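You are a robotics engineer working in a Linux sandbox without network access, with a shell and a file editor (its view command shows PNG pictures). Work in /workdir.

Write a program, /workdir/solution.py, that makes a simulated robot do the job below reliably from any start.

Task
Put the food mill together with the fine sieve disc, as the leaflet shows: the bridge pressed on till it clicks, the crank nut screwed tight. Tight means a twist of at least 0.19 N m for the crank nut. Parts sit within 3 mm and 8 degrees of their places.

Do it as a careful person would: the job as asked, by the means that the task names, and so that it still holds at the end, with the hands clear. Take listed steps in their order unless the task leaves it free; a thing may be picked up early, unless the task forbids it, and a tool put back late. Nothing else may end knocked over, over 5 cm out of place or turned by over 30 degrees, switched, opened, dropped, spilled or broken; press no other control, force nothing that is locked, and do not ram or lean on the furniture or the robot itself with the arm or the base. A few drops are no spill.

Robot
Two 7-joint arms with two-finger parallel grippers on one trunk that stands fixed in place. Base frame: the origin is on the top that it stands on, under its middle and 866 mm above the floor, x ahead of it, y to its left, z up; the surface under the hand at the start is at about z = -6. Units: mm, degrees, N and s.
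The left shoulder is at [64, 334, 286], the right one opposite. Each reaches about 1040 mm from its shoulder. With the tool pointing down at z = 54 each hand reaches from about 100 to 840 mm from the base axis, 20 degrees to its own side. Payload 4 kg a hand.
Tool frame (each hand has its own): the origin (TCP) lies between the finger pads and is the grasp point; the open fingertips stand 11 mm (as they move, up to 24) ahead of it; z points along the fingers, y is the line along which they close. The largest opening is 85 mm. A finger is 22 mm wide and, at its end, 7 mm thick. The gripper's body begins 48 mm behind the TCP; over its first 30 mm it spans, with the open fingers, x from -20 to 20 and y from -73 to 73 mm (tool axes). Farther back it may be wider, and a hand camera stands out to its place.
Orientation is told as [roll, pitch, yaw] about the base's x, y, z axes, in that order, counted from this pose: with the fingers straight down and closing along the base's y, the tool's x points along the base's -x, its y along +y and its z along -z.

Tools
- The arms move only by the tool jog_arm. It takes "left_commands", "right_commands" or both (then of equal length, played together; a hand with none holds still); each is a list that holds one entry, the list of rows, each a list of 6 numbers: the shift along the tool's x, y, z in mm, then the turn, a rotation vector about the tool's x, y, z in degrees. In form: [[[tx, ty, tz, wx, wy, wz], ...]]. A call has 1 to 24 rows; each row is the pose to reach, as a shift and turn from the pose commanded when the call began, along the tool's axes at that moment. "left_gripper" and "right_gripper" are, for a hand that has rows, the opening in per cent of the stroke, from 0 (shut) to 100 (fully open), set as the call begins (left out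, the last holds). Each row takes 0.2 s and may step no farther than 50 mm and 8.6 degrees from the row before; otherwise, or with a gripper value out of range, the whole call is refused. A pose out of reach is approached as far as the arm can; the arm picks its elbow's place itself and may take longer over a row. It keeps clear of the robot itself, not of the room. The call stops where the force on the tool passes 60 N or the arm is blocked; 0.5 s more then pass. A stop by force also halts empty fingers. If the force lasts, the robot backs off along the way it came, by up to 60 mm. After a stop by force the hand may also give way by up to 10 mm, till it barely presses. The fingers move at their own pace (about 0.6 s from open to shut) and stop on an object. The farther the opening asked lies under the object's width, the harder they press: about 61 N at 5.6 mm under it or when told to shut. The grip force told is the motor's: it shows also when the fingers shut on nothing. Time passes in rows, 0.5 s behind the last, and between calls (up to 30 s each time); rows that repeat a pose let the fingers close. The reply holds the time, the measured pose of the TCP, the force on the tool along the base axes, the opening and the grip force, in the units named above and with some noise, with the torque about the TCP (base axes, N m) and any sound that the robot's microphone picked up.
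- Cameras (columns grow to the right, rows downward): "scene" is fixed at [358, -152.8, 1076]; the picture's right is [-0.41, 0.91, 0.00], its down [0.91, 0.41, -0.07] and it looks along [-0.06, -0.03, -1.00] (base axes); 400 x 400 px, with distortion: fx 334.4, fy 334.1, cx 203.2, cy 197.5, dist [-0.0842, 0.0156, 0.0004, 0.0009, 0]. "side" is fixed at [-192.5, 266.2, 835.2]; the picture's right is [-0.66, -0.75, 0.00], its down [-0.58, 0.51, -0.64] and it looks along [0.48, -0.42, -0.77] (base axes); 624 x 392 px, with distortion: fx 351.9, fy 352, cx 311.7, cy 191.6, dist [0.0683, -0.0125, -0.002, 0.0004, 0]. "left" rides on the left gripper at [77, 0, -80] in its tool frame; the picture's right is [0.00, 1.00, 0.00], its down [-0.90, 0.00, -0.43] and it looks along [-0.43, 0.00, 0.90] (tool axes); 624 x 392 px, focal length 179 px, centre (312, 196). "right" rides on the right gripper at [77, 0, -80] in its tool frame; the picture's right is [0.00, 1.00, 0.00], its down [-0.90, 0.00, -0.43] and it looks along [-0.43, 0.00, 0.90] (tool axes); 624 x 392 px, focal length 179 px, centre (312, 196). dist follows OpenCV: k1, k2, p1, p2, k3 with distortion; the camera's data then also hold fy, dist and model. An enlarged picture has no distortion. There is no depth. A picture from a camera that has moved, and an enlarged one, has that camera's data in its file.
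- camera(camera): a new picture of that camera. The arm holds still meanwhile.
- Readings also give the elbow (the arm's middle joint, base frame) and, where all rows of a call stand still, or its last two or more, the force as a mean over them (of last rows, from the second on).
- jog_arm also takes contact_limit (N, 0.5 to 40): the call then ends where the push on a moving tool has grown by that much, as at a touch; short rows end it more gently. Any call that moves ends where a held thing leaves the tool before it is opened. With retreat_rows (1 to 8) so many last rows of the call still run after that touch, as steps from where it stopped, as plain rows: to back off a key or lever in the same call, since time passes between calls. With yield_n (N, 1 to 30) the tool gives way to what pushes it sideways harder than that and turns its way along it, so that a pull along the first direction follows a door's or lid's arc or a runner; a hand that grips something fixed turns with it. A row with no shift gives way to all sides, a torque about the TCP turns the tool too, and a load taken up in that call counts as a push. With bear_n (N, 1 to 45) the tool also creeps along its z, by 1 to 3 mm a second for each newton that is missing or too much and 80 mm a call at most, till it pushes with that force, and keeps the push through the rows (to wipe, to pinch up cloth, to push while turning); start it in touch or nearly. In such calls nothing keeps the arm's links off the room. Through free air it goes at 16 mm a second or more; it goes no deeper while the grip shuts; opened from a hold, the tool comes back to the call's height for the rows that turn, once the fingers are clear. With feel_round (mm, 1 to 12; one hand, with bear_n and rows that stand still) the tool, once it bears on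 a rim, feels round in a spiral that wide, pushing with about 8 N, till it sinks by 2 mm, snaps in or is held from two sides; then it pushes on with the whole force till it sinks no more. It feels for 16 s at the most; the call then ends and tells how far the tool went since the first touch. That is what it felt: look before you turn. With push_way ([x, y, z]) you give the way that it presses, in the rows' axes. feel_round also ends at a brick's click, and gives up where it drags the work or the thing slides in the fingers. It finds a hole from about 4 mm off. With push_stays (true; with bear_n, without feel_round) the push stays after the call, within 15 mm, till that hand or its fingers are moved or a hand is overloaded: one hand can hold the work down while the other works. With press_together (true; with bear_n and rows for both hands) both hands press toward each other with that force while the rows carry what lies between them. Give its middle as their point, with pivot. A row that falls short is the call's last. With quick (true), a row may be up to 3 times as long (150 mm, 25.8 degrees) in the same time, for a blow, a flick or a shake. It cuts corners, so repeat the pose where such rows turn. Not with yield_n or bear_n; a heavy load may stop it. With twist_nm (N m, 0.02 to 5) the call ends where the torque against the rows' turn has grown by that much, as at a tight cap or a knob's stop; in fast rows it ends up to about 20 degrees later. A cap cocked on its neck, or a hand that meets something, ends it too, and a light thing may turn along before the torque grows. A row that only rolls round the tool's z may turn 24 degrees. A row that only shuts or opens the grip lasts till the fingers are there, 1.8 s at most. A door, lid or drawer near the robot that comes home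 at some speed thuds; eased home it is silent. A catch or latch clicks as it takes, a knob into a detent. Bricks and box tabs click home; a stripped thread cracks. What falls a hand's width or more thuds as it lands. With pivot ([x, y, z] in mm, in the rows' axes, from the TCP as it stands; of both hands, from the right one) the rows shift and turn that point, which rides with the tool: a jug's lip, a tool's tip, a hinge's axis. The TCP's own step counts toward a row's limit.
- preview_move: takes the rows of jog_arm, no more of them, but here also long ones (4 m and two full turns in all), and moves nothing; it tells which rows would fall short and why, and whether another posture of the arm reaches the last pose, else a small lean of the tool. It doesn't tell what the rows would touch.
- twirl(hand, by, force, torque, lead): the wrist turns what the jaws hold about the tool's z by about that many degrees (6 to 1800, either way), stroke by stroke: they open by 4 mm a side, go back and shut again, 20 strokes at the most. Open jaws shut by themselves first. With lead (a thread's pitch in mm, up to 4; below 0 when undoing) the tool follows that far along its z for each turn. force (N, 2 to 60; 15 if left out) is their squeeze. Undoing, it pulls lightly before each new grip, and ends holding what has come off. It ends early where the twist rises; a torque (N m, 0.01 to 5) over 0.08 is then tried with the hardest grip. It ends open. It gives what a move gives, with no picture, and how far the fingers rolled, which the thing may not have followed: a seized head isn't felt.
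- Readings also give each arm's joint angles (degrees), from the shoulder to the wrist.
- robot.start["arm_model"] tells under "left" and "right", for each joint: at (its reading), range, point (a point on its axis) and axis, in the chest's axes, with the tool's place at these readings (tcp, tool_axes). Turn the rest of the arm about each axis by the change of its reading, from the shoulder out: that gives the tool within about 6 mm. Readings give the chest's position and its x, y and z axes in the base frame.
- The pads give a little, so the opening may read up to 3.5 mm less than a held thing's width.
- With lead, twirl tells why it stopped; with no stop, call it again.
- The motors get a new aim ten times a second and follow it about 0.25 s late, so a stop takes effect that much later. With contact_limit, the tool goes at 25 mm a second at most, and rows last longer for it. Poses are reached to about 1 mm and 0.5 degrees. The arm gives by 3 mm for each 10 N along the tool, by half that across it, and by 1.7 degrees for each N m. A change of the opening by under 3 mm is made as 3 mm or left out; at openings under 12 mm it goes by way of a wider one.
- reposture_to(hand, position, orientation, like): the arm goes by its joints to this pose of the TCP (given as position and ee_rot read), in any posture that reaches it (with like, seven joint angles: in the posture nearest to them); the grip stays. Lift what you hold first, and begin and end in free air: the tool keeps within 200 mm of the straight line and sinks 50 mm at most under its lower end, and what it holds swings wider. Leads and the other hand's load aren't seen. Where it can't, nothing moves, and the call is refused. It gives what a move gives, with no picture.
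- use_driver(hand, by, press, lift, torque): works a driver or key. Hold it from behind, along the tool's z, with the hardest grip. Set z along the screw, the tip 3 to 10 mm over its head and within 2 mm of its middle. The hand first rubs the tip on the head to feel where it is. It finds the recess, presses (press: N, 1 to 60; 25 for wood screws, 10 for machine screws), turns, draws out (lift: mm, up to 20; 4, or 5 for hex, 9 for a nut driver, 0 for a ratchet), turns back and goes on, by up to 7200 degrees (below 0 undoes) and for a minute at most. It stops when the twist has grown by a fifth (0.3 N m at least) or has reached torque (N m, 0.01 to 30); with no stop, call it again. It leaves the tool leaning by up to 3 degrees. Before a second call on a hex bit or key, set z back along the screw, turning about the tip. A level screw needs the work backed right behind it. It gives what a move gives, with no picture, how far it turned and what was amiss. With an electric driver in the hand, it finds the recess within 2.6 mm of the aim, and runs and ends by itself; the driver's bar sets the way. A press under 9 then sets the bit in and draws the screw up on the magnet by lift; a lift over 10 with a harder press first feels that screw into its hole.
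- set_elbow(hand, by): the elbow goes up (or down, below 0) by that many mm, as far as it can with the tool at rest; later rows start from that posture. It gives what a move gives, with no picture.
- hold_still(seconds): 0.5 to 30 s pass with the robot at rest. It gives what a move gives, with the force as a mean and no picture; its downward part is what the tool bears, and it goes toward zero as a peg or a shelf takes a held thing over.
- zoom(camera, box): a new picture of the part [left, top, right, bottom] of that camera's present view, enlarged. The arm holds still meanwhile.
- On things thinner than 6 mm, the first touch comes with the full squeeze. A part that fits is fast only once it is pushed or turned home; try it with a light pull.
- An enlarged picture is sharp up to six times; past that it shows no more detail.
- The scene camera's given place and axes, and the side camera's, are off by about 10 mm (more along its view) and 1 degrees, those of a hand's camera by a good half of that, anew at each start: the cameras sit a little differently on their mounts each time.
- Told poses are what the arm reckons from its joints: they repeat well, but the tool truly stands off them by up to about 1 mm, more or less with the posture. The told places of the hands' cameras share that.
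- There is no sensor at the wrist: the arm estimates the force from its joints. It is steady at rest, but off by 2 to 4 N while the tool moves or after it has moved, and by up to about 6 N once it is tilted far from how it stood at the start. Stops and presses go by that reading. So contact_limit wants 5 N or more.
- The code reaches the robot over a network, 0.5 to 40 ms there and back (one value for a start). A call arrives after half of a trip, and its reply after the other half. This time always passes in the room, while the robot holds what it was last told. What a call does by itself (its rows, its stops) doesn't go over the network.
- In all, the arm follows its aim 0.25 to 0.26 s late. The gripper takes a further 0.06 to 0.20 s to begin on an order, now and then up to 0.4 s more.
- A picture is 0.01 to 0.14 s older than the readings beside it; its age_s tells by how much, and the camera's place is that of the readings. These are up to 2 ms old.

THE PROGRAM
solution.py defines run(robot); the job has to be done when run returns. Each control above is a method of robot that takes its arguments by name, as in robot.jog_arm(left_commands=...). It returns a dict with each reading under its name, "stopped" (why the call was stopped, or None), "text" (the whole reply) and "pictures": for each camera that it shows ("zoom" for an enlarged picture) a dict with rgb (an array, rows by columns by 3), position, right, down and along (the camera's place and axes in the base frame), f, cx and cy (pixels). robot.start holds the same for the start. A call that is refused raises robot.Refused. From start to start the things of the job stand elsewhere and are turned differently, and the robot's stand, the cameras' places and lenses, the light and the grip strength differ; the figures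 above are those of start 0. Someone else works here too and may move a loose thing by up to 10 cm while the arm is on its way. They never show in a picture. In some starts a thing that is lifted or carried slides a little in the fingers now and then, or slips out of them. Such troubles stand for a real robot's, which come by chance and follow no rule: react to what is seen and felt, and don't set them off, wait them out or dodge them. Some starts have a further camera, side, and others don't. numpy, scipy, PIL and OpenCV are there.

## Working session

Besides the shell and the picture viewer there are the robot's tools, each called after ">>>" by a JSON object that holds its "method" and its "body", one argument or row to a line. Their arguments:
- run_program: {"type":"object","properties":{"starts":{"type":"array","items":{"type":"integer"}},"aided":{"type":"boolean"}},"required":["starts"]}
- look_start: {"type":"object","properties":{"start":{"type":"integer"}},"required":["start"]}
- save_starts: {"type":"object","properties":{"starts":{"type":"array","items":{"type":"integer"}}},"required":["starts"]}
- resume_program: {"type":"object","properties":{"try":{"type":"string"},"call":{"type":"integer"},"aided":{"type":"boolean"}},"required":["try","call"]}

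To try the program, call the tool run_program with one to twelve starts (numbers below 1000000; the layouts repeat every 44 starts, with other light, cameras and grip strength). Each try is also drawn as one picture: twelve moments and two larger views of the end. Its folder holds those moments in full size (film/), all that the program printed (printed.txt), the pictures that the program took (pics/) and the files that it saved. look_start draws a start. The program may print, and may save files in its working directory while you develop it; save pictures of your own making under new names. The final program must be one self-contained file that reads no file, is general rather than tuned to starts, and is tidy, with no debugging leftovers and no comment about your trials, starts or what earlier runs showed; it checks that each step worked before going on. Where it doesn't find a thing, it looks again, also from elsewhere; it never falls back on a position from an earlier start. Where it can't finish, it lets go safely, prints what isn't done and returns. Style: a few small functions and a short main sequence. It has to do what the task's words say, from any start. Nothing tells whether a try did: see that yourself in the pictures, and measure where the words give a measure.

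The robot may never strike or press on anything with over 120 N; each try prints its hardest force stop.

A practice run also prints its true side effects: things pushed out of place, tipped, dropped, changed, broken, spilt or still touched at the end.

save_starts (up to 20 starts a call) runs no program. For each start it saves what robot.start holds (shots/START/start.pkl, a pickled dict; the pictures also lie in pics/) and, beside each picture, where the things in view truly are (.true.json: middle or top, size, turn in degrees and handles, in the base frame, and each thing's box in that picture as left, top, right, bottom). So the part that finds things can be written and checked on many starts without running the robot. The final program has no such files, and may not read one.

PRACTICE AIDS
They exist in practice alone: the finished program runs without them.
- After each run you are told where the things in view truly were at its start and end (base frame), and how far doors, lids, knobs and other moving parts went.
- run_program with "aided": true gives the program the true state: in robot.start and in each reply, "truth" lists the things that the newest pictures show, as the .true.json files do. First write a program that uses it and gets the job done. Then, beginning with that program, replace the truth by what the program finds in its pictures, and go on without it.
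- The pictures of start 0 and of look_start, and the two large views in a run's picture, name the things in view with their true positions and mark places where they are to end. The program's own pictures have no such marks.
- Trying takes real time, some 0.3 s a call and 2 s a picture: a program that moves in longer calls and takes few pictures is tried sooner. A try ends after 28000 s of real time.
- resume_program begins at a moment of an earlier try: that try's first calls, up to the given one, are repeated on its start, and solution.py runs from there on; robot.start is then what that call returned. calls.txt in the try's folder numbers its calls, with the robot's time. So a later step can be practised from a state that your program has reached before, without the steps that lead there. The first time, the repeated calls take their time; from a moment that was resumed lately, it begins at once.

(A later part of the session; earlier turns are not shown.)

```bash
cd /workdir && cat dev/c_vision.py dev/d_arm.py
```

```text
# ---------------------------------------------------------------- seeing

def find_edges(rgb):
    """Edge points to a fraction of a pixel, and the direction across each."""
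    picture = cv2.GaussianBlur(rgb.astype(np.float32), (0, 0), 1.1)
    light = cv2.GaussianBlur(picture.mean(2), (0, 0), 8)[..., None] + 25
    gx, gy = (cv2.Sobel(picture, -1, k, 1 - k) / light for k in (1, 0))
    xx, yy, xy = (gx * gx).sum(2), (gy * gy).sum(2), 2 * (gx * gy).sum(2)
    across, strength = np.arctan2(xy, xx - yy) / 2, 1000 * np.sqrt((xx + yy + np.hypot(xy, xx - yy)) / 2)
    dx, dy, faint = np.cos(across), np.sin(across), np.clip(4 * np.percentile(strength, 10), 80, 130)
    v, u = np.nonzero(cv2.Canny(np.int16(strength * dx), np.int16(strength * dy), faint, 1.8 * faint, L2gradient=True))
    dx, dy = dx[v, u], dy[v, u]
    before, on, after = (map_coordinates(strength, [v + k * dy, u + k * dx], order=1) for k in (-1, 0, 1))
    peak = np.clip((before - after) / (2 * (before - 2 * on + after) - 1e-6), -0.7, 0.7)
    return np.c_[u + peak * dx, v + peak * dy], across[v, u]


class View:
    """A hand camera's picture, with its edges and the hand's pose."""

    def __init__(self, arm, picture):
        self.arm, self.gap, self.rgb = arm, arm.gap, picture['rgb']
        self.focal, self.middle = picture['f'], np.array([picture['cx'], picture['cy']]) - 0.5
        self.tool = told_camera(picture) @ inv(arm.told_mount)
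        self.screens = [(shape, self.tool @ T) for shape, T in [(hand_shape(arm.gap), pose()), *arm.load]]
        self.last = np.array(self.rgb.shape[1::-1]) - 1
        self.edges, self.across = find_edges(self.rgb)
        u, v = np.round(self.edges).astype(int).clip(0, self.last).T
        blank = np.ones((8, *self.rgb.shape[:2]), np.uint8)
        blank[:, v, u] = np.cos(2 * self.across - np.arange(8)[:, None] * np.pi / 4) < 0.8
        self.apart = np.array([cv2.distanceTransform(b, cv2.DIST_L2, 3).clip(0, 60) for b in blank], np.float16)
        self.apart[:, [0, -1]] = self.apart[:, :, [0, -1]] = 20

    @property
    def camera(self):
        return self.tool @ self.arm.mount

    def pixels(self, M, points):
        seen = apply(M, points)
        return seen[..., :2] / np.maximum(seen[..., 2:], 1) * self.focal + self.middle

    def ground(self, u, v, height):
        """The point at that height which a pixel shows."""
        ray = self.camera[:3, :3] @ np.r_[(u, v) - self.middle, self.focal]
        return self.camera[:3, 3] + ray * (height - self.camera[2, 3]) / ray[2]

    def outline(self, shape, T, others=()):
        """The shape's edge samples that show in this picture, their pixels and the direction across each."""
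        M = inv(self.camera) @ T
        shown = shape.visible(inv(M)[:3, 3])
        for other, place in (*others, *self.screens):
            if other is not shape:
                shown = shown[~other.hides(apply(inv(place) @ T, shape.points[shown]), (inv(place) @ self.camera)[:3, 3])]
        points = shape.points[shown]
        spots = self.pixels(M, points)
        du, dv = (self.pixels(M, points + 0.1 * shape.ways[shown]) - spots).T
        inside = self.frames(apply(T, points))
        return points[inside], spots[inside], np.arctan2(du, -dv)[inside]

    def nearness(self, poses, points, across, soft=3.0):
        """For each pose, how close the samples come to edges that run their way (0 to 1)."""
        u, v = np.moveaxis((self.pixels(inv(self.camera) @ poses, points) + 0.5).astype(int), -1, 0)
        apart = self.apart[np.round(across * 8 / np.pi).astype(int) % 8, v.clip(0, self.last[1]), u.clip(0, self.last[0])]
        return (1 / (1 + apart.astype(np.float32) / soft)).sum(-1) / max(len(points), 1)

    def misses(self, spots, across, within):
        """How far across each sample its edge lies, in pixels; infinite where there is none within reach."""
        def key(where, way):
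            return np.c_[where, 1.6 * within * np.cos(2 * way), 1.6 * within * np.sin(2 * way)]
        far, i = cKDTree(key(self.edges, self.across)).query(key(spots, across), distance_upper_bound=within)
        du, dv = (self.edges[i % len(self.edges)] - spots).T
        return np.where(np.isfinite(far), du * np.cos(across) + dv * np.sin(across), np.inf)

    def frames(self, points):
        spots = self.pixels(inv(self.camera), points)
        return ((spots > 2) & (spots < self.last - 2)).all(-1)

    def sample(self, image, points):
        u, v = np.moveaxis(self.pixels(inv(self.camera), points).round().clip(0, self.last).astype(int), -1, 0)
        return image[v, u]


def told_camera(picture):
    axes = np.array([picture['right'], picture['down'], picture['along']]).T
    return pose(picture['position'], Rotation.from_matrix(axes).as_matrix())


def thin(outline, count):
    points, _, across = outline
    keep = np.linspace(0, len(points), min(count, len(points)), endpoint=False).astype(int)
    return points[keep], across[keep]


def best_nudge(rate, spread):
    """The nudge within the spread that rates highest."""
    found = differential_evolution(lambda six: -rate(nudge(six.T)), [(-s, s) for s in spread], maxiter=90, popsize=30,
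                                   strategy='randtobest1bin', tol=0.003, recombination=0.95, seed=0, polish=False,
                                   vectorized=True, updating='deferred')
    return nudge(found.x)


def snap(sights, place, leeway, reaches=(6, 4, 3, 3, 2, 2)):
    """Least squares on the edges. sights: (view, shape, others); place(x, view): the pose; leeway: how free x is."""
    x = np.zeros(len(leeway))
    for within in reaches:
        normal, pull = np.diag(1 / np.square(leeway)), -x / np.square(leeway)
        for view, shape, others in sights:
            points, spots, across = view.outline(shape, place(x, view), others)
            miss = view.misses(spots, across, within)
            weight = min(1, 150 / max(len(miss), 1)) / (1 + (3 * miss / within) ** 2) ** 2
            moved = np.array([inv(view.camera) @ place(x + dx, view) for dx in 1e-3 * np.eye(len(x))])
            slope = ((view.pixels(moved, points) - spots) * np.c_[np.cos(across), np.sin(across)]).sum(-1) / 1e-3
            normal, pull = normal + (slope * weight) @ slope.T, pull + slope @ (weight * miss.clip(-99, 99))
        x = x + np.linalg.solve(normal, pull)
    return x


def match(views, shape, T, others=()):
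    """The share of the shape's outline that lies on edges in the pictures, each of which may be a little off."""
    hits, least = [], 0
    for view in views:
        seen = pose(snap([(view, shape, others)], lambda x, _: pose(x) @ T, [0.3] * 3, (4, 3))) @ T
        slack = max(1.5, 0.45 * view.focal / norm((T - view.camera)[:3, 3]))
        hits += list(abs(view.misses(*view.outline(shape, seen, others)[1:], slack + 1)) < slack)
        least += max(0.4 * len(view.outline(shape, seen)[0]), 40)
    return sum(hits) / max(len(hits), least)


def redness(view):
    r, g, b = np.moveaxis(view.rgb.astype(np.float32), -1, 0)
    return np.clip(4 * (r - 2 * g + np.minimum(b, g)) / (r + 15) - 1, 0, 1)


def blackness(view, places, T=pose(), ranks=(5, 20)):
    """How much darker than its surroundings a nut that is turned like T looks at each place."""
    light = np.log(cv2.GaussianBlur(2.0 * view.rgb.max(2) - view.rgb.min(2), (0, 0), 1) + 20)
    inner, outer = (view.sample(light, places[..., None, :] + circle[1:])
                    for circle in (ring(7, 0, count=20) @ T[:3, :3].T, ring(21, 0, count=20)))
    return np.percentile(outer, ranks, axis=-1).mean(0) - np.percentile(inner, 60, axis=-1)


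def count_holes(view, T, radius):
    """The number of dark dots on a disc, away from its hub."""
    x, y = np.mgrid[-1:1:256j, -1:1:256j]
    grey = view.sample(view.rgb.mean(2), apply(T, radius * np.dstack([x, y, 0 * x]) + 3 * Z))
    dark, band = cv2.GaussianBlur(grey, (0, 0), 7) - cv2.GaussianBlur(grey, (0, 0), 1.2), abs(np.hypot(x, y) - 0.6) < 0.32
    areas = cv2.connectedComponentsWithStats(np.uint8(band & (dark > np.percentile(dark[band], 82))))[2][1:, -1]
    return (areas > 5).sum()


def fit(views, shape, T, spread, others=()):
    """The pose near T at which the shape fits the pictures best, and its match."""
    middle = pose(shape.middle)
    samples = [(view, *thin(view.outline(shape, T, others), 110)) for view in views]
    T = T @ middle @ best_nudge(lambda N: sum(view.nearness(T @ middle @ N @ inv(middle), *sample)
                                              for view, *sample in samples), spread) @ inv(middle)
    T = T @ nudge(snap([(view, shape, others) for view in views], lambda x, _: T @ nudge(x), np.array(spread) / 3))
    return T, match(views, shape, T, others)


def track(views, shape, T, spread, others=()):
    """Fits the shape close to T, or three times as far off where that matches clearly better."""
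    near, far = (fit(views, shape, T, np.multiply(spread, k), others) for k in (1, 3))
    return far if far[1] > near[1] + 0.07 else near


def best_of(fits):
    return max(fits, key=lambda found: found[1])


def peaks(scores, apart):
    """Where a grid of scores is highest within that many cells, as indices, the highest first."""
    rows, columns = np.nonzero(scores == cv2.dilate(scores, np.ones((2 * apart + 1,) * 2)))
    return sorted(zip(rows, columns), key=lambda cell: -scores[cell])


def patch(middle, step):
    return middle + np.dstack(np.mgrid[-170:170:step, -170:170:step, :1])


def slide(view, layers, shape, T, shifts):
    """How well the shape's edges and red spots agree with a picture's layers after each shift."""
    points, across = thin(view.outline(shape, T), 50)
    which = np.r_[np.round(across * 8 / np.pi) % 8, [8] * len(shape.reds)].astype(int)
    seen, shifts = apply(inv(view.camera) @ T, np.r_[points, shape.reds]), shifts @ view.camera[:3, :3]
    x, y, z = (np.float32(seen[:, k]) + np.float32(shifts[..., k, None]) for k in range(3))
    u, v = (np.int32(side / z * view.focal + float(view.middle[k] + 0.5)).clip(0, view.last[k]) for k, side in enumerate((x, y)))
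    return cv2.dilate(layers[which, v, u].mean(-1), None)


def scan(views, shape, rests, middle):
    """Slides the shape, lying each way, over a patch that the pictures show; gives the likeliest poses first."""
    shifts, found = patch(0, 3), []
    nears = [1 / (1 + (view.apart.astype(np.float32) / (1 + shape.radius / 90)) ** 2) for view in views]
    layers = [np.array([*(k - 0.75 * cv2.blur(k, (21, 21)) for k in near), redness(view)]) for view, near in zip(views, nears)]
    for rest, yaw in product(rests, range(0, 360, 8)):
        T = pose(middle) @ turn(Z, yaw) @ rest
        scores = cv2.GaussianBlur(sum(slide(*pair, shape, T, shifts) for pair in zip(views, layers)), (3, 3), 0.4)
        found += [(scores[cell], pose(shifts[cell]) @ T) for cell in peaks(scores, 10)[:3]]
    return [T for _, T in sorted(found, key=lambda item: -item[0])]


def black_spots(views, middle):
    """The places in the pictures that may be the nut, and how black each is."""
    grid = patch(middle, 2.5)
    dark = np.median([blackness(view, grid) for view in views], axis=0)
    return [(grid[cell], dark[cell]) for cell in peaks(dark, 7) if dark[cell] > 0.2]


def distinct(poses, count, axes=0):
    """The first few of the poses that differ from each other in place or in the last so many of their axes."""
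    kept, weights = [], np.r_[[0] * (3 - axes), [50] * axes, 1]
    for T in poses:
        if len(kept) < count and all(norm((T - other) * weights, axis=0).max() > 25 for other in kept):
            kept.append(T)
    return kept


# ---------------------------------------------------------------- the arms

JOINT_LIMITS = np.array([175, 126, 175, 145, 175, 117, 175])
UPPER_ARM, FOREARM, WRIST_TO_TCP = 420.8, 314.4, 309.5
COLUMNS = np.array([[0, 0], [60, 330], [60, -330]])
CLEAR_HEIGHT, LOOK_HEIGHT, PARK_HEIGHT, FREE_AHEAD, OPEN = 210, 310, 370, 370, 85
STANCES = np.vstack([turn(Z, way) @ turn(Y, lean) @ YAWS @ DOWN
                     for lean in (0, 15, 30) for way in range(0, 360, 45 if lean else 360)])


def zyz(R):
    return np.degrees([np.arctan2(R[..., 1, 2], R[..., 0, 2]), np.arccos(np.clip(R[..., 2, 2], -1, 1)),
                       np.arctan2(R[..., 2, 1], -R[..., 2, 0])])


def lean_of(tools):
    return angle(tools[..., :3, 2], -Z)


class Arm:
    def __init__(self, robot, side):
        self.robot, self.side, self.outward = robot, side, 1 if side == 'left' else -1
        self.shoulder = np.array([60, 330 * self.outward, 286.0])
        self.signs = np.array([-1, 1, 1, 1, 1, 1, 1] if side == 'left' else [1, 1, -1, 1, -1, 1, -1])
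        self.berth = pose((320, 580 * self.outward, PARK_HEIGHT)) @ turn(Z, 180) @ DOWN
        self.other, self.load, self.clicks, self.stays = None, [], 0, False
        self.note(robot.start)
        self.lens = robot.start['pictures'][side]
        self.mount = self.told_mount = inv(self.tool) @ told_camera(self.lens)

    def note(self, reply):
        position, angles, self.gap, self.force, self.joints = (
            np.array(reply[f'{self.side}_{name}'])[()]
            for name in ('position', 'ee_rot', 'grip_width', 'contact_force', 'joint angles'))
        self.tool = pose(position, Rotation.from_euler('xyz', angles, degrees=True).as_matrix()) @ DOWN
        self.clicks += len(re.findall('heard.*(?:snap|click)', reply['text']))
        self.reply = reply
        if self.load and (self.gap < 0.5 or 'left the tool' in (reply['stopped'] or '')):
            self.load = []
            raise Trouble('it slipped out of the fingers')
        return reply['stopped']

    def jog(self, rows, gap=None, **how):
        how[self.side + '_commands'] = [np.array(rows, float).tolist()]
        if gap is not None:
            how[self.side + '_gripper'] = float(np.clip(100 * gap / OPEN, 0, 100))
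        return self.note(self.robot.jog_arm(**how))

    def grip(self, gap):
        if abs(gap - self.gap) > 1:
            self.jog(np.zeros((3, 6)), gap)

    def shut_on(self, width):
        self.grip(width + 3)
        self.grip(0)
        if abs(self.gap - width) > 3:
            raise Trouble('the fingers missed it')

    def move(self, T, step=30, **how):
        """Goes straight to a pose; tells why it stopped, if it did."""
        six = as_six(inv(self.tool) @ T)
        count = min(23, int(max(norm(six[:3]) / step, norm(six[3:]) / 8)) + 1)
        return self.jog([six * min(k / count, 1) for k in range(1, count + 2)], **how)

    def is_at(self, T, within=4):
        return norm(as_six(inv(self.tool) @ T)) < within

    def posture(self, tools):
        """For each tool pose, joint angles with the elbow up, and how awkward they are (infinite: out of reach)."""
        wrist = (tools[:, :3, 3] - WRIST_TO_TCP * tools[:, :3, 2] - self.shoulder)[:, None]
        reach, aside = norm(wrist, axis=-1, keepdims=True), unit(np.cross(Z, wrist))
        along = np.clip((UPPER_ARM ** 2 - FOREARM ** 2 + reach ** 2) / (2 * reach), 0, UPPER_ARM - 1)
        swivel = np.radians(np.arange(-45, 46, 5))[:, None]
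        elbow = along * unit(wrist) + np.sqrt(UPPER_ARM ** 2 - along ** 2) * (
            np.cos(swivel) * np.cross(unit(wrist), aside) + np.sin(swivel) * aside)
        hinge = unit(np.cross(elbow, wrist))
        upper, fore = (np.stack([np.cross(hinge, z), hinge, z], -1) for z in (unit(elbow), unit(wrist - elbow)))
        hand = np.swapaxes(fore, -1, -2) @ (tools @ turn(Z, 180))[:, None, :3, :3]
        joints = np.stack([*zyz(upper), angle(elbow, wrist - elbow), *zyz(hand)], -1) * self.signs
        spare = JOINT_LIMITS - abs(joints)
        cost = (swivel[:, 0] / 0.6) ** 2 + 6 * ((1 - spare / [40, 20, 40, 8, 40, 20, 40]).clip(0) ** 2).sum(-1)
        cost += 6 * (1 - joints[..., 5] / 20).clip(0) ** 2
        cost[(spare < [10, 5, 10, 3, 10, 4, 12]).any(-1) | (joints[..., 3] < 25) | (reach[..., 0] < 200)] = np.inf
        hand = apply(tools, np.array([[0, 0, -100], [55, 0, -130], [40, 0, -300]]))
        cost[(norm(hand[:, :, None, :2] - COLUMNS * (1, self.outward), axis=-1) < (105, 105, 190)).any((1, 2))] = np.inf
        across = (-self.outward * tools[:, 1, 3] / 200).clip(0) ** 3
        far = (hand[..., 0].max(1) - FREE_AHEAD - 100).clip(0) / 40
        return joints[np.arange(len(tools)), cost.argmin(1)], cost.min(1) + across + far ** 2

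    def reposture(self, T):
        angles = Rotation.from_matrix((T @ DOWN)[:3, :3]).as_euler('xyz', degrees=True)
        self.note(self.robot.reposture_to(hand=self.side, position=T[:3, 3].tolist(), orientation=angles.tolist(),
                                          like=self.posture(T[None])[0][0].tolist()))

    def polar(self, T):
        """A tool pose as bearing, distance and height from the shoulder, the lean, and the roll from outward."""
        x, y, z = T[:3, 3] - self.shoulder
        bearing, lean = np.degrees(np.arctan2(y, x)), swing(-Z, T[:3, 2])
        return np.r_[bearing, np.hypot(x, y), z, as_six(lean)[3:], heading(turn(Z, -bearing) @ inv(lean) @ T)]

    def route(self, T):
        """Steps that swing round the shoulder to a pose, so that the wrist need not roll through its stop."""
        here, there = self.polar(self.tool), self.polar(T)
        change = there - here
        count = int(max(norm(change[:3] * (max(here[1], there[1]) / 57, 1, 1)) / 40,
                        (norm(change[3:6]) + abs(change[0] + change[6])) / 8)) + 1
        steps = np.array([pose(self.shoulder + turn(Z, bearing)[:3, :3] @ (distance, 0, height))
                          @ nudge(np.r_[0, 0, 0, lean]) @ turn(Z, bearing + roll + 180) @ DOWN
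                          for bearing, distance, height, *lean, roll in np.linspace(here, there, count + 1)[1:]])
        steps[:, 0, 3] = steps[:, 0, 3].clip(max=max(self.tool[0, 3], T[0, 3], FREE_AHEAD))
        return steps

    def sweep(self, T):
        for _ in range(5):
            steps = self.route(T)
            if self.jog([as_six(inv(self.tool) @ step) for step in steps[:21]]) or len(steps) <= 21:
                return

    def rise(self, height=CLEAR_HEIGHT):
        if self.tool[2, 3] < height - 5:
            self.move(raised(self.tool, height), step=20)

    def travel(self, T, within=4):
        """Rises clear of the things, crosses over and comes down to a pose; the other arm makes way first."""
        if T is not self.berth and not self.other.stays:
            self.other.park()
        self.rise()
        above = raised(T, CLEAR_HEIGHT)
        if np.isinf(self.posture(self.route(above))[1][2:]).any():
            self.sweep(self.berth)
        self.sweep(above)
        if not self.is_at(above, within) or abs(self.joints[0]) > 130:
            self.sweep(self.berth)
            with suppress(self.robot.Refused):
                self.reposture(self.berth)
            self.sweep(above)
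        if self.move(T, **{'contact_limit': 10} if T[2, 3] < CLEAR_HEIGHT else {}) or not self.is_at(T, within):
            raise Trouble(f'the {self.side} hand did not get to its place')

    def park(self):
        if not self.is_at(self.berth):
            self.travel(self.berth)

    def photo(self, points, margin=10):
        """An enlarged picture that takes in the points, with a margin in mm."""
        seen, size = apply(inv(self.tool @ self.mount), points), np.array(self.lens['rgb'].shape[1::-1])
        low, high = ((seen[:, :2] + m) / seen[:, 2:].clip(1) * self.lens['f'] + size / 2 for m in (-margin, margin))
        low, high = low.min(0).clip(0, size), high.max(0).clip(0, size)
        half = size / 2 * max(*(high - low) / size, 1 / 6)
        middle = np.clip((low + high) / 2, half, size - half)
        frame = [int(round(k)) for k in (*middle - half, *middle + half)]
        return View(self, self.robot.zoom(camera=self.side, box=frame)['pictures']['zoom'])

    def stances(self, point):
        """Poses from which the camera looks down on the point, and how awkward each is."""
        point = np.minimum(point, (FREE_AHEAD + 70, np.inf, np.inf))
        tools = raised(pose(point) @ STANCES @ pose((point[2] - LOOK_HEIGHT) * Z), LOOK_HEIGHT)
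        joints, cost = self.posture(tools)
        beyond = ((tools @ self.mount)[:, 0, 3] - point[0] - 60).clip(0)
        return tools, cost + (lean_of(tools) / 15) ** 2 + abs(joints - self.joints)[:, 6] / 150 + beyond / 20

    def look(self, points, count=1):
        """Pictures of the points from above, each from another side."""
        (tools, cost), views = self.stances((points.min(0) + points.max(0)) / 2), []
        if np.isinf(cost.min()):
            raise Trouble('no posture gives that view')
        eyes = (tools @ self.mount)[:, :3, 3]
        for _ in range(count):
            self.travel(tools[cost.argmin()], 50)
            if not self.load:
                self.grip(OPEN)
            views.append(self.photo(points, 15))
            cost += 12 * (1 - norm(eyes - eyes[cost.argmin()], axis=1) / 230).clip(0)
        return views
```

```bash
cd /workdir && cat dev/e_scene.py dev/g_main.py
```

```text
# ---------------------------------------------------------------- finding the parts

Part = namedtuple('Part', 'title round seat entry play ups grips')
Grip = namedtuple('Grip', 'point width depth turns dislike', defaults=[0])  # depth: how far the fingertips pass the point
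VANE_GRIPS = [Grip(turn(Z, way)[:3, :3] @ (42, 0, z), 2, 10, turn(Z, way) @ turn(X, 90 + slope) @ YAWS[::12], 7)
              for way, z, slope in ((45, -7.8, 7), (105, -0.9, 11), (165, 8.4, 13))]
BRIDGE_GRIPS = [Grip((x, 0, 3), 26, 8, turn(X, skew) @ YAWS[::12], abs(x) / 6 + abs(skew))
                for x in (0, 55, -55) for skew in (0, 14, -14, 28, -28)]
# seat: its height over the rim; entry: how far it slides to the seat; play: how far it may be turned there;
# ups: the ways up that it may lie
PARTS = {
    'pan': Part('pan', False, 0, 0, 0, [Z], []),
    'disc': Part('fine sieve disc', True, -72, 20, 360, [Z, X + Z], [Grip((0, 0, 10), 22, 5, YAWS)]),
    'paddle': Part('paddle', False, -56, 16, 360, [Z, (3, 1, 9), (-3, 9, -1), (-7, -5, -5), (0, -9, -5), (7, -5, -5)],
                   [Grip((0, 0, 44), 15, 12, YAWS), *VANE_GRIPS]),
    'bridge': Part('bridge', False, 0, 30, 3, [Z, -Z], BRIDGE_GRIPS),
    'crank': Part('crank', False, 9.5, 20, 15, [Z, Y, -Y, (4, 0, -9)],
                  [Grip((0, 0, 6), 24, 5, YAWS[::12]), Grip((64, 0, 31), 22, 10, YAWS, 10)]),
    'nut': Part('crank nut', True, 26.8, 4, 360, [], [Grip((0, 0, 8), 27, 5.5, YAWS)])}
BOARD, PAN_HEIGHT = 12, 100.3
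PLACES = np.array([(x, y, 0) for y in (440, 220, 0, -220, -440) for x in (180, 380)])
EVERY_WAY = [np.array(way) for way in product((0, 1, -1), repeat=3)][1:]


class Scene:
    """The two arms, the mill's size, where its parts were last seen and which of them are fitted."""

    def __init__(self, robot):
        self.robot = robot
        self.arms = self.left, self.right = Arm(robot, 'left'), Arm(robot, 'right')
        self.left.other, self.right.other = self.right, self.left
        self.at, self.fitted, self.survey, self.focus = {}, [], [], np.array([350.0, 0, 0])
        self.scale, self.table, self.views, self.blocked, self.past_snug = 0.96, 0, [], [], 0
        self.shapes = mill_shapes(self.scale)

    def mill(self, without=None):
        return [(self.shapes[name], self.at[name]) for name in self.fitted if name != without]

    def record(self, name, T):
        """Notes a part's pose; what is fitted goes with the pan."""
        if name == 'pan':
            self.at.update({other: T @ inv(self.at['pan']) @ self.at[other] for other in self.fitted})
        self.at[name] = T

    def look(self, points, count=1):
        arm = min(self.arms, key=lambda a: a.stances(points.mean(0))[1].min() + 20 * len(a.load) + 2 * a.is_at(a.berth))
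        return arm.look(points, count)

    def look_over(self, place, count=1):
        return self.look(ring(170, 0) + (*place[:2], 0), count)

    def rating(self, name, views, T):
        """The match of a part at a pose, or 0 if it lacks the part's holes or colour."""
        shape = self.shapes[name]
        if name == 'disc':
            likely = max(count_holes(view, T, shape.radius) for view in views) > 130
        elif name == 'nut':
            likely = max(blackness(view, T[:3] @ (*shape.middle, 1), T, [35]) for view in views) > 0.45
        else:
            red = max(view.sample(redness(view), apply(T, shape.reds)).mean() for view in views) > 0.4
            likely = 0.8 * (not red) if name == 'bridge' and T[2, 2] < 0 else red or name == 'paddle'
        return likely * match(views, shape, T, self.mill(name))

    def sightings(self, name, views, place, height=BOARD):
        """Likely poses of a part in pictures of a place, lying at about that height over the table, and their ratings."""
        part, shape, middle = PARTS[name], self.shapes[name], np.r_[place[:2], self.table + height + 13 * (name == 'pan')]
        if name == 'nut':
            return [(0.6 + min(dark, 0.7) / 3, pose(spot - shape.middle)) for spot, dark in black_spots(views, middle)]
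        poses = distinct(scan(views, shape, shape.rests(np.array(part.ups)), middle), 15 * len(views) - 11, 2 - part.round)
        poses = [fit(views, shape, T, leeway(name, 8, 15, 12), self.mill(name))[0] for T in poses]
        return [(self.rating(name, views, T) * views[0].frames(apply(T, shape.points)).mean() ** 0.5, T) for T in poses]

    def likeliest(self, sightings, count=4):
        ranked = sorted(sightings, key=lambda item: norm(item[1][:2, 3] - self.focus[:2]) / 8000 - item[0])
        return distinct([T for score, T in ranked if score > 0.5 and 0 < T[0, 3] < 600
                         and norm(T[:2, 3] - COLUMNS, axis=1).min() > 80], count)

    def guesses(self, name):
        """Where a part may be: where it was last seen, then in new pictures from several sides, from the last trouble out."""
        if name in self.at:
            yield self.at[name]
        else:
            yield from self.likeliest([found for shot in zip(self.survey, PLACES) for found in self.sightings(name, *shot)])
        for place in [self.focus, *sorted(PLACES, key=lambda place: norm(place - self.focus))]:
            views = self.look_over(place, 3)
            by_mill = self.fitted and norm((place - self.at['pan'][:3, 3])[:2]) < 160
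            for height in (BOARD / 2, PAN_HEIGHT * 0.3, PAN_HEIGHT)[:3 if by_mill else 1]:
                yield from self.likeliest(self.sightings(name, views, place, height), 3)

    def best_fit(self, views, name, T):
        """The pose of a part near T; the nut, which shows little from afar, is tried every way up."""
        shape, middle = self.shapes[name], pose(self.shapes[name].middle)
        for aside, degrees in ((12, 22), (4, 22), (3, 6)):
            ups = EVERY_WAY if name == 'nut' and degrees > 20 else [Z]
            T, _ = best_of(fit(views, shape, T @ middle @ swing(Z, up) @ inv(middle), leeway(name, aside, aside + 2, degrees),
                               self.mill(name)) for up in ups)
        return T

    def measure(self, name, guess):
        """Looks at a guessed pose from several sides and notes the true one; tells whether the part is there."""
        views = self.look(apply(guess, self.shapes[name].corners), 3 if name == 'nut' else 2)
        T = self.best_fit(views, name, guess)
        if self.rating(name, views, T) < 0.55:
            return False
        self.record(name, T @ turn(Z, 90 - zyz(T)[2]) if PARTS[name].round else T)
        self.views = views
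        return True

    def find(self, name):
        if not any(self.measure(name, guess) for guess in self.guesses(name)):
            raise Lost(f'the {PARTS[name].title} is nowhere to be seen')

    def find_pan(self):
        self.focus = self.at['pan'][:3, 3]
        self.find('pan')

    def still_there(self, arm, name):
        """Refines a part's pose by one picture from where the hand is; tells whether it has stayed about there."""
        shape = self.shapes[name]
        view = arm.photo(apply(self.at[name], shape.corners[shape.corners[:, 1] > -85]), 8)
        T, score = track([view], shape, self.at[name], [5, 5, 0.3, 0.1, 0.1, 4], self.mill(name))
        if score > 0.5:
            self.record(name, T)
        return score > 0.5

    def calibrate(self, arm, fingers, guess):
        """Fits the camera's mount, the pan's pose and the mill's size at once; tells whether it is the pan."""
        pan = self.shapes['pan']
        views = arm.look(apply(guess, pan.corners), 3)
        T, _ = fit(views, pan, guess, leeway('pan', 12, 20, 6))

        def place(x, view):
            thing = pose() if view in fingers else inv(view.tool) @ T @ nudge(x[6:12]) @ enlarged(1 + x[12] / 100)
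            return view.tool @ nudge(x[:6]) @ thing
        x = snap([(view, hand_shape(view.gap), ()) for view in fingers] + [(view, pan, ()) for view in views], place,
                 [5, 5, 5, 1, 1, 1, 5, 5, 5, 0.03, 0.03, 2, 3], (12, 12, 8, 8, 6, 6, 4, 4, 3, 3, 2, 2))
        if np.mean([match([view], pan, place(x, view)) for view in views]) < 0.6:
            return False
        arm.mount, self.scale = inv(nudge(x[:6])) @ arm.mount, self.scale * (1 + x[12] / 100)
        self.shapes, self.at['pan'], self.fitted = mill_shapes(self.scale), T @ nudge(x[6:12]), ['pan']
        self.table = self.at['pan'][2, 3] - PAN_HEIGHT * self.scale
        return True


def leeway(name, aside, up, degrees):
    tip = 0.05 if name == 'pan' else degrees
    return [aside, aside, up, tip, tip, degrees]


def sight_fingers(arm):
    """Takes the arm out of the way and corrects its camera's mount by pictures of its own fingers."""
    drawn_in = arm.shoulder + 300 * unit((arm.tool[:3, 3] - arm.shoulder) * (1, 1, 0))
    arm.move(raised(pose(drawn_in, arm.tool[:3, :3]), PARK_HEIGHT))
    arm.reposture(arm.berth)
    views = []
    for gap in (10, 50, OPEN):
        arm.grip(gap)
        views.append(arm.photo(apply(arm.tool, hand_shape(arm.gap).points), 14))
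    samples = [(view, *thin(view.outline(hand_shape(view.gap), view.tool), 150)) for view in views]
    arm.mount = inv(best_nudge(lambda N: sum(view.nearness(view.tool @ N, *sample) for view, *sample in samples),
                               [16, 16, 16, 2, 2, 2])) @ arm.mount
    return views


def get_bearings(scene):
    fingers = [sight_fingers(arm) for arm in scene.arms]
    scene.survey = [scene.look_over(place) for place in PLACES]
    for guess in scene.guesses('pan'):
        if scene.calibrate(scene.right, fingers[1], guess) and scene.calibrate(scene.left, fingers[0], scene.at['pan']):
            return
    raise Lost('the pan is nowhere to be seen')


# ---------------------------------------------------------------- the steps of the job

SNUG, TIGHT = 0.08, 0.35  # N m; tight has a margin for rubbing over the 0.19 that is asked
THREAD_PITCH = 1.0
STROKE = 135  # the wrist rolls this far to either side


def put_on(scene, name):
    for _ in range(4):
        handled = name in scene.at
        scene.find(name)
        if handled:
            survey_mill(scene, scene.fitted[-1])
        scene.focus = scene.at[name][:3, 3]
        if is_seated(scene, name):
            break
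        plans = choose(scene, name)
        pick(scene, name, plans[0])
        if len(plans) > 1:
            hand_over(scene, name, *plans)
        if plans[-1].where == SEAT:
            insert(scene, name, plans[-1])
            break
        set_down(scene, name, plans[0].arm, plans[0].goal)
    else:
        raise Trouble('it cannot be turned the right way up')
    review(scene, name)
    if not is_seated(scene, name):
        raise Trouble('it does not sit right')
    scene.fitted.append(name)


def press_bridge(scene):
    """Presses on both red pads, harder each time, till the bridge clicks."""
    if any(arm.clicks for arm in scene.arms):
        return
    holds = YAWS[6::12] @ pose((fingertip(OPEN) + 3) * Z) @ DOWN
    arm, hold = min(product(scene.arms, holds),
                    key=lambda way: way[0].posture(scene.at['pan'] @ way[1][None])[1][0] + way[0].is_at(way[0].berth))
    arm.grip(OPEN)
    hover(scene, arm, hold)
    arm.move(scene.at['pan'] @ pose(20 * Z) @ hold, step=5, contact_limit=8)
    if not arm.move(scene.at['pan'] @ hold, step=2, contact_limit=6):
        raise Trouble('the fingers did not meet the bridge')
    for force in (15, 25, 35, 45):
        arm.jog(np.zeros((10, 6)), bear_n=force, yield_n=2)
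        if arm.clicks:
            break
    else:
        arm.jog([(0, 0, 5, 0, 0, 0)] * 5)
    let_go(arm)
    if not arm.clicks:
        raise Trouble('the bridge did not click')


def cage_knob(scene):
    """Sets the left fingers loosely round the crank's knob, from the side; gives the force that they read idle."""
    arm, width, hold = scene.left, 22 * scene.scale, at_knob(scene, heading(scene.at['crank']))
    arm.grip(width + 20)
    arm.travel(hold @ pose(-50 * Z))
    if arm.move(hold, step=5, contact_limit=10):
        raise Trouble('something is in the way of the fingers')
    arm.shut_on(width)
    arm.grip(arm.gap + 3.5)
    arm.stays = True
    return np.array(scene.robot.hold_still(seconds=1)['left_mean force'])


def twist_on_knob(scene, idle):
    """The twist on the nut in N m, from the force with which the knob leans on the left fingers."""
    lever = 0.064 * scene.scale * scene.at['crank'][:3, 0]
    return np.cross(scene.right.reply['left_contact_force'] - idle, lever)[2]


def over_nut(scene, wrist):
    """The right hand's pose round the nut, its fingertips clear of the crank, with the wrist at that roll."""
    place = np.r_[scene.at['nut'][:2, 3], scene.at['pan'][2, 3] + 21 * scene.scale + 4.5 + fingertip(26)]
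    x, y, _ = place - scene.right.shoulder
    return upright(place, np.degrees(np.arctan2(y, x)) + wrist + 180) @ DOWN


def grip_nut(scene, wrist):
    arm, width = scene.right, 27 * scene.scale
    arm.grip(width + 12)
    if norm((arm.tool - over_nut(scene, wrist))[:3, 3]) > 10:
        arm.travel(pose(50 * Z) @ over_nut(scene, wrist))
        if not scene.still_there(arm, 'nut'):
            raise Trouble('the nut is not where it was')
    else:
        arm.sweep(over_nut(scene, wrist))
    if not arm.is_at(over_nut(scene, wrist), 1) and arm.move(over_nut(scene, wrist), step=4, contact_limit=8):
        raise Trouble('something is in the way of the fingers')
    arm.shut_on(width)


def roll(arm, degrees):
    """Rolls the hand clockwise, following the thread."""
    angles = np.linspace(0, degrees, int(abs(degrees) / 8) + 2)[1:]
    arm.jog([(0, 0, THREAD_PITCH * a / 360, 0, 0, a) for a in angles])


def stroke(scene, idle):
    """Turns the nut with a fresh grip, in small steps once it is snug; tells after how many degrees it was tight."""
    arm, turned = scene.right, 0
    wrist = arm.polar(arm.tool)[6]
    wrist = wrist if scene.past_snug and abs(wrist) < STROKE - 30 else STROKE
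    grip_nut(scene, wrist)
    while turned < wrist + STROKE:
        step = 6 if scene.past_snug else 30
        roll(arm, step)
        turned, twist = turned + step, twist_on_knob(scene, idle)
        if twist > SNUG:
            scene.past_snug += step
        elif turned > 60:
            scene.past_snug = max(scene.past_snug - step, 0)
        if twist > TIGHT:
            roll(arm, -8)
            return turned
    return np.inf


def point_crank(scene, degrees, within):
    """Turns the crank to a heading by the nut, which takes it along."""
    for _ in range(4):
        miss = heading(turn(Z, -degrees) @ scene.at['crank'])
        if abs(miss) < within:
            return
        grip_nut(scene, miss / 2)
        roll(scene.right, miss)
        let_go(scene.right)
        for name in ('paddle', 'crank'):
            scene.at[name] = scene.at[name] @ turn(Z, -miss)
        review(scene, 'nut')
    raise Trouble('the crank does not follow')


def tighten_nut(scene):
    """Holds the crank and turns the nut well past snug, till two fresh grips in a row find it tight at once."""
    review(scene, 'nut')
    point_crank(scene, crank_heading(scene), 12)
    idle, strokes = cage_knob(scene), [np.inf]
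    while sum(strokes[-2:]) > 42 or scene.past_snug < 180:
        if len(strokes) > 30:
            raise Trouble('the nut does not get tight')
        strokes.append(stroke(scene, idle))
    let_go(scene.right)
    let_go(scene.left)
    scene.left.park()
    scene.at['nut'] = pose((*scene.at['nut'][:2, 3], scene.at['pan'][2, 3] + 21 * scene.scale))
    scene.at['crank'] = upright(scene.at['crank'][:3, 3], heading(scene.at['crank']))
    review(scene, 'nut')


STEPS = [('find the pan', get_bearings),
         ('put in the fine sieve disc', partial(put_on, name='disc')),
         ('put in the paddle', partial(put_on, name='paddle')),
         ('put on the bridge', partial(put_on, name='bridge')),
         ('press the bridge till it clicks', press_bridge),
         ('put on the crank', partial(put_on, name='crank')),
         ('put on the crank nut', partial(put_on, name='nut')),
         ('screw the crank nut tight', tighten_nut),
         ('turn the crank away from the handle', lambda scene: point_crank(scene, heading(scene.at['pan']) + 90, 5))]


def attempt(scene, title, step, patience=14):
    """Tries a step, with free hands each time, till it works; tells whether it did."""
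    while patience > 0:
        try:
            clear_hands(scene)
            step(scene)
            return True
        except (Trouble, scene.robot.Refused) as trouble:
            print(f'{title}: {trouble}')
            patience -= 7 if isinstance(trouble, Lost) else 1
    return False


def run(robot):
    scene, to_do = Scene(robot), list(STEPS)
    while to_do and attempt(scene, *to_do[0]):
        del to_do[0]
    attempt(scene, 'take the hands away', lambda scene: [arm.park() for arm in scene.arms])
    print('Not done: ' + '; '.join(title for title, _ in to_do) if to_do else 'The food mill is put together.')
```

```bash
cd /workdir && cat dev/f_task.py
```

```text
# ---------------------------------------------------------------- handling the parts

Plan = namedtuple('Plan', 'cost arm grip width goal where')
SEAT, TABLE, AIR = (12, 33), (30, 58), (200, 100)  # how far the tool leans there with ease, and at the most
MEETING = pose((FREE_AHEAD, 0, 280))  # where one hand gives a part to the other
SHORT_GRIPS = ((0, 0), (0, 2), (0, 4), (0, 7), (5, 2), (-5, 2))  # how far a grip may be off centre and short of its depth


def upright(place, degrees):
    return pose(place) @ turn(Z, degrees)


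def at_knob(scene, degrees):
    """The left hand's pose round the knob of a crank with that heading; it comes from the side, camera down."""
    knob = upright(scene.at['pan'][:3, 3], degrees) @ pose(np.multiply((66, 0, 38), scene.scale))
    return knob @ turn(Y, 65) @ DOWN @ turn(Z, 180) @ pose(-12 * Z)


def crank_heading(scene):
    """Where the crank should point for the left hand to hold it: as nearly to the left as that arm finds easy."""
    return min(range(45, 91, 5), key=lambda degrees: effort(scene.left, at_knob(scene, degrees)[None], 90, 90)[0] - degrees / 30)


def seats(scene, name):
    """The poses in which a part sits right, going by the parts that are fitted."""
    pan, s = scene.at['pan'], scene.scale
    axis = scene.at['paddle'] @ pose(76 * s * Z) if 'bridge' in scene.fitted else pan
    place = (*axis[:2, 3], pan[2, 3] + PARTS[name].seat * s)
    if name == 'paddle':
        return upright(place, crank_heading(scene) - 90)[None]
    if name == 'crank':
        return upright(place, heading(scene.at['paddle']) + 90)[None]
    return upright(place, heading(pan)) @ YAWS[::12 if name == 'bridge' else 3]


def is_seated(scene, name):
    errors = abs(np.array([as_six(inv(seat) @ scene.at[name]) for seat in seats(scene, name)]))
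    return (errors < (3, 3, 7 if name == 'nut' else 3.5, 10, 10, PARTS[name].play)).all(1).any()


def free_spot(scene, name):
    """A plain patch of the table near a part, to set it down on."""
    shape, here = scene.shapes[name], scene.focus.clip((280, -400, 0), (360, 400, 0))
    view, = scene.look_over(here)
    spots = np.mgrid[-80:81:8, -120:121:8, :1].reshape(3, -1).T + here + (scene.table + BOARD / 2) * Z
    room = view.sample(view.apart.min(0), spots).clip(max=shape.radius + 15) * view.frames(spots)
    crowded = norm((spots - scene.at['pan'][:3, 3])[:, :2], axis=1) < 160 + shape.radius
    return spots[(room - 0.1 * norm((spots - here)[:, :2], axis=1) - 100 * crowded).argmax()]


def grips(scene, name, T, most):
    """The tool's poses in a part's frame that grip it at a pose, the widths there and how much each is disliked."""
    s, found = scene.scale, []
    for grip, pitch, (aside, less) in product(PARTS[name].grips, np.arange(0, 360, 7.5), SHORT_GRIPS):
        reach = pose((aside, 0, max(grip.depth - less, 1.5) - fingertip(grip.width * s)))
        holds = pose(np.multiply(grip.point, s)) @ grip.turns @ turn(Y, pitch) @ DOWN @ reach
        dislike = (abs(aside) + less) / 2 + grip.dislike
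        found += [(hold, grip.width * s, dislike) for hold in holds[lean_of(T @ holds) < most]
                  if not any(alike(T @ hold, tried) for tried in scene.blocked)]
    return found


def alike(tool, other):
    return (abs((tool * other)[:3, 1:3].sum(0)) > 0.94).all() and norm((tool - other)[:3, 3]) < 20


def has_room(tool, gap, floor, things):
    """Whether the hand stays off the things, the top under it and whatever lies low round about."""
    hand = hand_shape(round(gap))
    corners = apply(tool, hand.corners)
    return (corners[:, 2] - floor > np.where(hand.corners[:, 2] > -85, 0.5, 40)).all() and all(
        hand.distance(apply(inv(tool) @ T, np.r_[shape.points[::3], shape.corners[::3]])).min() > 1
        and shape.distance(apply(inv(T), corners)).min() > 1 for shape, T in things)


def clutter(views, tools, widths):
    """How unlike in colour the patches are that the open fingers come down on."""
    patches = np.array([apply(tool, box(11, (-half - 14, -half - 4, half + 4, half + 14), [20]))
                        for tool, half in zip(tools, widths / 2)])
    colours = [view.sample(cv2.blur(view.rgb, (5, 5)), patches) + 10.0 for view in views]
    return np.mean([unit(colour).std(1).sum(-1) for colour in colours], axis=0)


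def effort(arm, tools, ease, most):
    """How awkward each pose and the way down to it are; infinite if the tool leans by more than the most."""
    return (arm.posture(tools)[1] + arm.posture(raised(tools @ pose(-70 * Z), CLEAR_HEIGHT))[1] / 2
            + np.where(lean_of(tools) < most, (lean_of(tools) / ease) ** 2, np.inf))


def plan(scene, name, goals, where, arms=None, start=None, hand=()):
    """The easiest arm and grip that take a part to one of the goals, from where it lies or from a start in the air."""
    shape, (T, leans) = scene.shapes[name], (scene.at[name], TABLE) if start is None else (start, AIR)
    floor, found = min(apply(T, shape.corners)[:, 2].min(), scene.table + BOARD), grips(scene, name, T, leans[1])
    if not found:
        return None
    holds, widths, dislike = map(np.array, zip(*found))
    takes, puts, arms = T @ holds, (goals[:, None] @ holds).reshape(-1, 4, 4), arms or scene.arms
    dislike = dislike + 15 * clutter(scene.views, takes, widths) * (name == 'nut')
    cost = np.array([dislike + effort(arm, takes, *leans) + effort(arm, puts, *where).reshape(len(goals), -1) for arm in arms])
    can_take = lru_cache(None)(lambda k: all(has_room(takes[k], widths[k] + more, floor, [(shape, T), *scene.mill()])
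                                             for more in (4, 14)))
    for a, g, k in zip(*np.unravel_index(cost.argsort(None)[:np.isfinite(cost).sum()], cost.shape)):
        if can_take(k) and has_room(goals[g] @ holds[k], widths[k] + 8, scene.table + BOARD / 2, [*scene.mill(), *hand]):
            return Plan(cost[a, g, k], arms[a], holds[k], widths[k], goals[g], where)


def ways_by_both_hands(scene, name):
    """Pairs of plans: one hand holds the part up with its top toward the other, which takes it to its seat."""
    for arm, yaw in product(scene.arms, YAWS[::6]):
        shown = MEETING @ turn(X, 90 * arm.outward) @ yaw
        second = plan(scene, name, seats(scene, name), SEAT, [arm.other], shown)
        first = second and plan(scene, name, shown[None], AIR, [arm], hand=[(hand_shape(second.width + 8), shown @ second.grip)])
        if first:
            yield first, second


def ways(scene, name):
    """Plans that seat a part; failing that, ones that set it down upright, pass it on or turn its top toward an arm."""
    yield plan(scene, name, seats(scene, name), SEAT),
    spots = pose(free_spot(scene, name)) @ YAWS
    for tilt in (0, 20, 90, 112, 135):
        if tilt == 90 and name != 'nut':
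            yield from sorted(ways_by_both_hands(scene, name), key=lambda way: way[0].cost + way[1].cost)
        rests = scene.shapes[name].rests([turn(X, way * tilt)[:3, 2] for way in (1, -1)])
        yield plan(scene, name, np.vstack([spots[::3 if tilt < 90 else 12] @ rest for rest in rests]), TABLE),


def choose(scene, name):
    for way in filter(all, ways(scene, name)):
        return way
    scene.blocked = []
    raise Trouble('no hand can take it as it lies')


def check_load(arm):
    """Sees how the held part sits in the fingers now."""
    (shape, held), = arm.load
    view = arm.photo(apply(arm.tool @ held, shape.corners), 8)
    T, score = track([view], shape, view.tool @ held, [4] * 6)
    if score < 0.4:
        raise Trouble('it does not sit right in the fingers')
    arm.load = [(shape, inv(view.tool) @ T)]


def lift(arm, idle):
    """Lifts the load a little; if that takes more than its weight, it is stuck and is twisted free first."""
    start, held = arm.tool, arm.load[0][1]
    for _ in range(4):
        for height in (10, 20, 30):
            arm.move(pose(height * Z) @ start, step=4)
            if idle - arm.force[2] > 5.5:
                break
        else:
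            return
        for degrees in (0, 20, -20, 0):
            arm.move(start @ held @ turn(Z, degrees) @ inv(held), step=4)
    let_go(arm)
    raise Trouble('it is stuck')


def grasp(scene, name, plan):
    """Shuts the fingers on a part where it is seen; gives the downward force that the empty hand reads."""
    arm = plan.arm
    scene.blocked.append(scene.at[name] @ plan.grip)
    arm.grip(plan.width + 14)
    arm.travel(scene.at[name] @ plan.grip @ pose(-70 * Z))
    if not scene.still_there(arm, name):
        raise Trouble('it has been moved')
    target, idle = scene.at[name] @ plan.grip, arm.force[2]
    arm.move(target, step=5, contact_limit=8)
    if not arm.is_at(target, 2.5):
        raise Trouble('something is in the way of the fingers')
    arm.shut_on(plan.width)
    arm.load, scene.blocked = [(scene.shapes[name], inv(plan.grip))], []
    arm.clicks = arm.other.clicks = 0
    return idle


def pick(scene, name, plan):
    arm = plan.arm
    lift(arm, grasp(scene, name, plan))
    with suppress(Trouble):
        check_load(arm)
    if norm((inv(arm.load[0][1]) - plan.grip)[:3, 3]) > 6:
        arm.move(scene.at[name] @ plan.grip, step=5, contact_limit=6)
        let_go(arm)
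        raise Trouble('it slides in the fingers')


def hand_over(scene, name, first, second):
    giver = first.arm
    giver.travel(carrying(giver, first.goal, 0))
    check_load(giver)
    scene.at[name], giver.stays = giver.tool @ giver.load[0][1], True
    grasp(scene, name, second)
    let_go(giver)


def let_go(arm):
    arm.load, arm.stays = [], False
    arm.grip(min(arm.gap + 9, OPEN))
    arm.move(arm.tool @ pose(-60 * Z), step=10)


def carrying(arm, goal, height):
    """The tool's pose that holds the load at a height over its goal."""
    return pose(height * Z) @ goal @ inv(arm.load[0][1])


def set_down(scene, name, arm, goal):
    arm.travel(carrying(arm, goal, 40))
    arm.move(carrying(arm, goal, -15), step=3, contact_limit=6)
    scene.at[name] = arm.tool @ arm.load[0][1]
    let_go(arm)


def lower(arm, goal, entry):
    """Lowers the load into its seat, feeling for the way in if it lands on an edge; tells how high it stays."""
    for height in sorted({entry + 3, min(entry + 3, 14)}, reverse=True):
        for _ in range(3):
            if arm.is_at(carrying(arm, goal, height), 0.6) or arm.move(carrying(arm, goal, height), 3, contact_limit=6):
                break
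    arm.move(carrying(arm, goal, -5), step=1.5, contact_limit=6)
    for _ in range(3):
        high = (arm.tool - carrying(arm, goal, 0))[2, 3]
        if high < 2.5:
            break
        arm.jog(np.zeros((4, 6)), bear_n=8, feel_round=3, push_way=(-arm.tool[2, :3]).tolist())
    return high


def hover(scene, arm, hold):
    """Goes high over a pose that is given in the pan's frame, and follows the pan if it has been moved."""
    arm.travel(raised(scene.at['pan'] @ hold, CLEAR_HEIGHT))
    if not scene.still_there(arm, 'pan'):
        scene.find_pan()
        arm.travel(raised(scene.at['pan'] @ hold, CLEAR_HEIGHT))


def insert(scene, name, plan):
    arm, seat, entry = plan.arm, inv(scene.at['pan']) @ plan.goal, PARTS[name].entry * scene.scale
    hover(scene, arm, carrying(arm, seat, 0))
    for _ in range(4):
        check_load(arm)
        arm.move(carrying(arm, scene.at['pan'] @ seat, entry + 12), step=10, contact_limit=10)
        check_load(arm)
        scene.still_there(arm, 'pan')
        scene.at[name] = scene.at['pan'] @ seat
        if -4.2 < lower(arm, scene.at[name], entry) < 2.5:
            return let_go(arm)
        arm.move(carrying(arm, scene.at['pan'] @ seat, entry + 12), step=5)
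    raise Trouble('it does not go into its seat')


def survey_mill(scene, name):
    """Looks at the mill from two sides and notes where its parts are, up to the one named; gives those not found."""
    views, missing = scene.look(apply(scene.at['pan'], lathe((95, 0), (50, -72))), 2), []
    for part in dict.fromkeys(['pan', {'bridge': 'paddle', 'nut': 'crank'}.get(name, name), name]):
        shape, spread = scene.shapes[part], leeway(part, 4, 1.5, 1 if part == 'disc' else 8)
        others = scene.mill(part) + [(scene.shapes[name], scene.at[name])]
        T, score = track(views, shape, scene.at[part], spread, others)
        if score < 0.68 and part in ('paddle', 'crank'):
            T, score = best_of(fit(views, shape, scene.at[part] @ yaw, spread, others) for yaw in YAWS)
        if score > 0.5:
            scene.record(part, T)
        else:
            missing.append(PARTS[part].title)
    if 'pan' in missing:
        scene.find_pan()
    return missing


def review(scene, name):
    for title in survey_mill(scene, name):
        raise Trouble(f'the {title} is not where it should be')


def clear_hands(scene):
    """Sets down what a hand still holds, opens the fingers and lifts the hands off the work."""
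    for arm in sorted(scene.arms, key=lambda a: len(a.load)):
        arm.stays = False
        if arm.load:
            name, = (name for name, shape in scene.shapes.items() if shape is arm.load[0][0])
            goals = pose(free_spot(scene, name)) @ YAWS @ scene.shapes[name].rests([-arm.load[0][1][2, :3]])[0]
            set_down(scene, name, arm, goals[arm.posture(carrying(arm, goals, 0))[1].argmin()])
        elif arm.tool[2, 3] < LOOK_HEIGHT - 10:
            scene.focus = arm.tool[:3, 3]
            let_go(arm)
        arm.rise()
```

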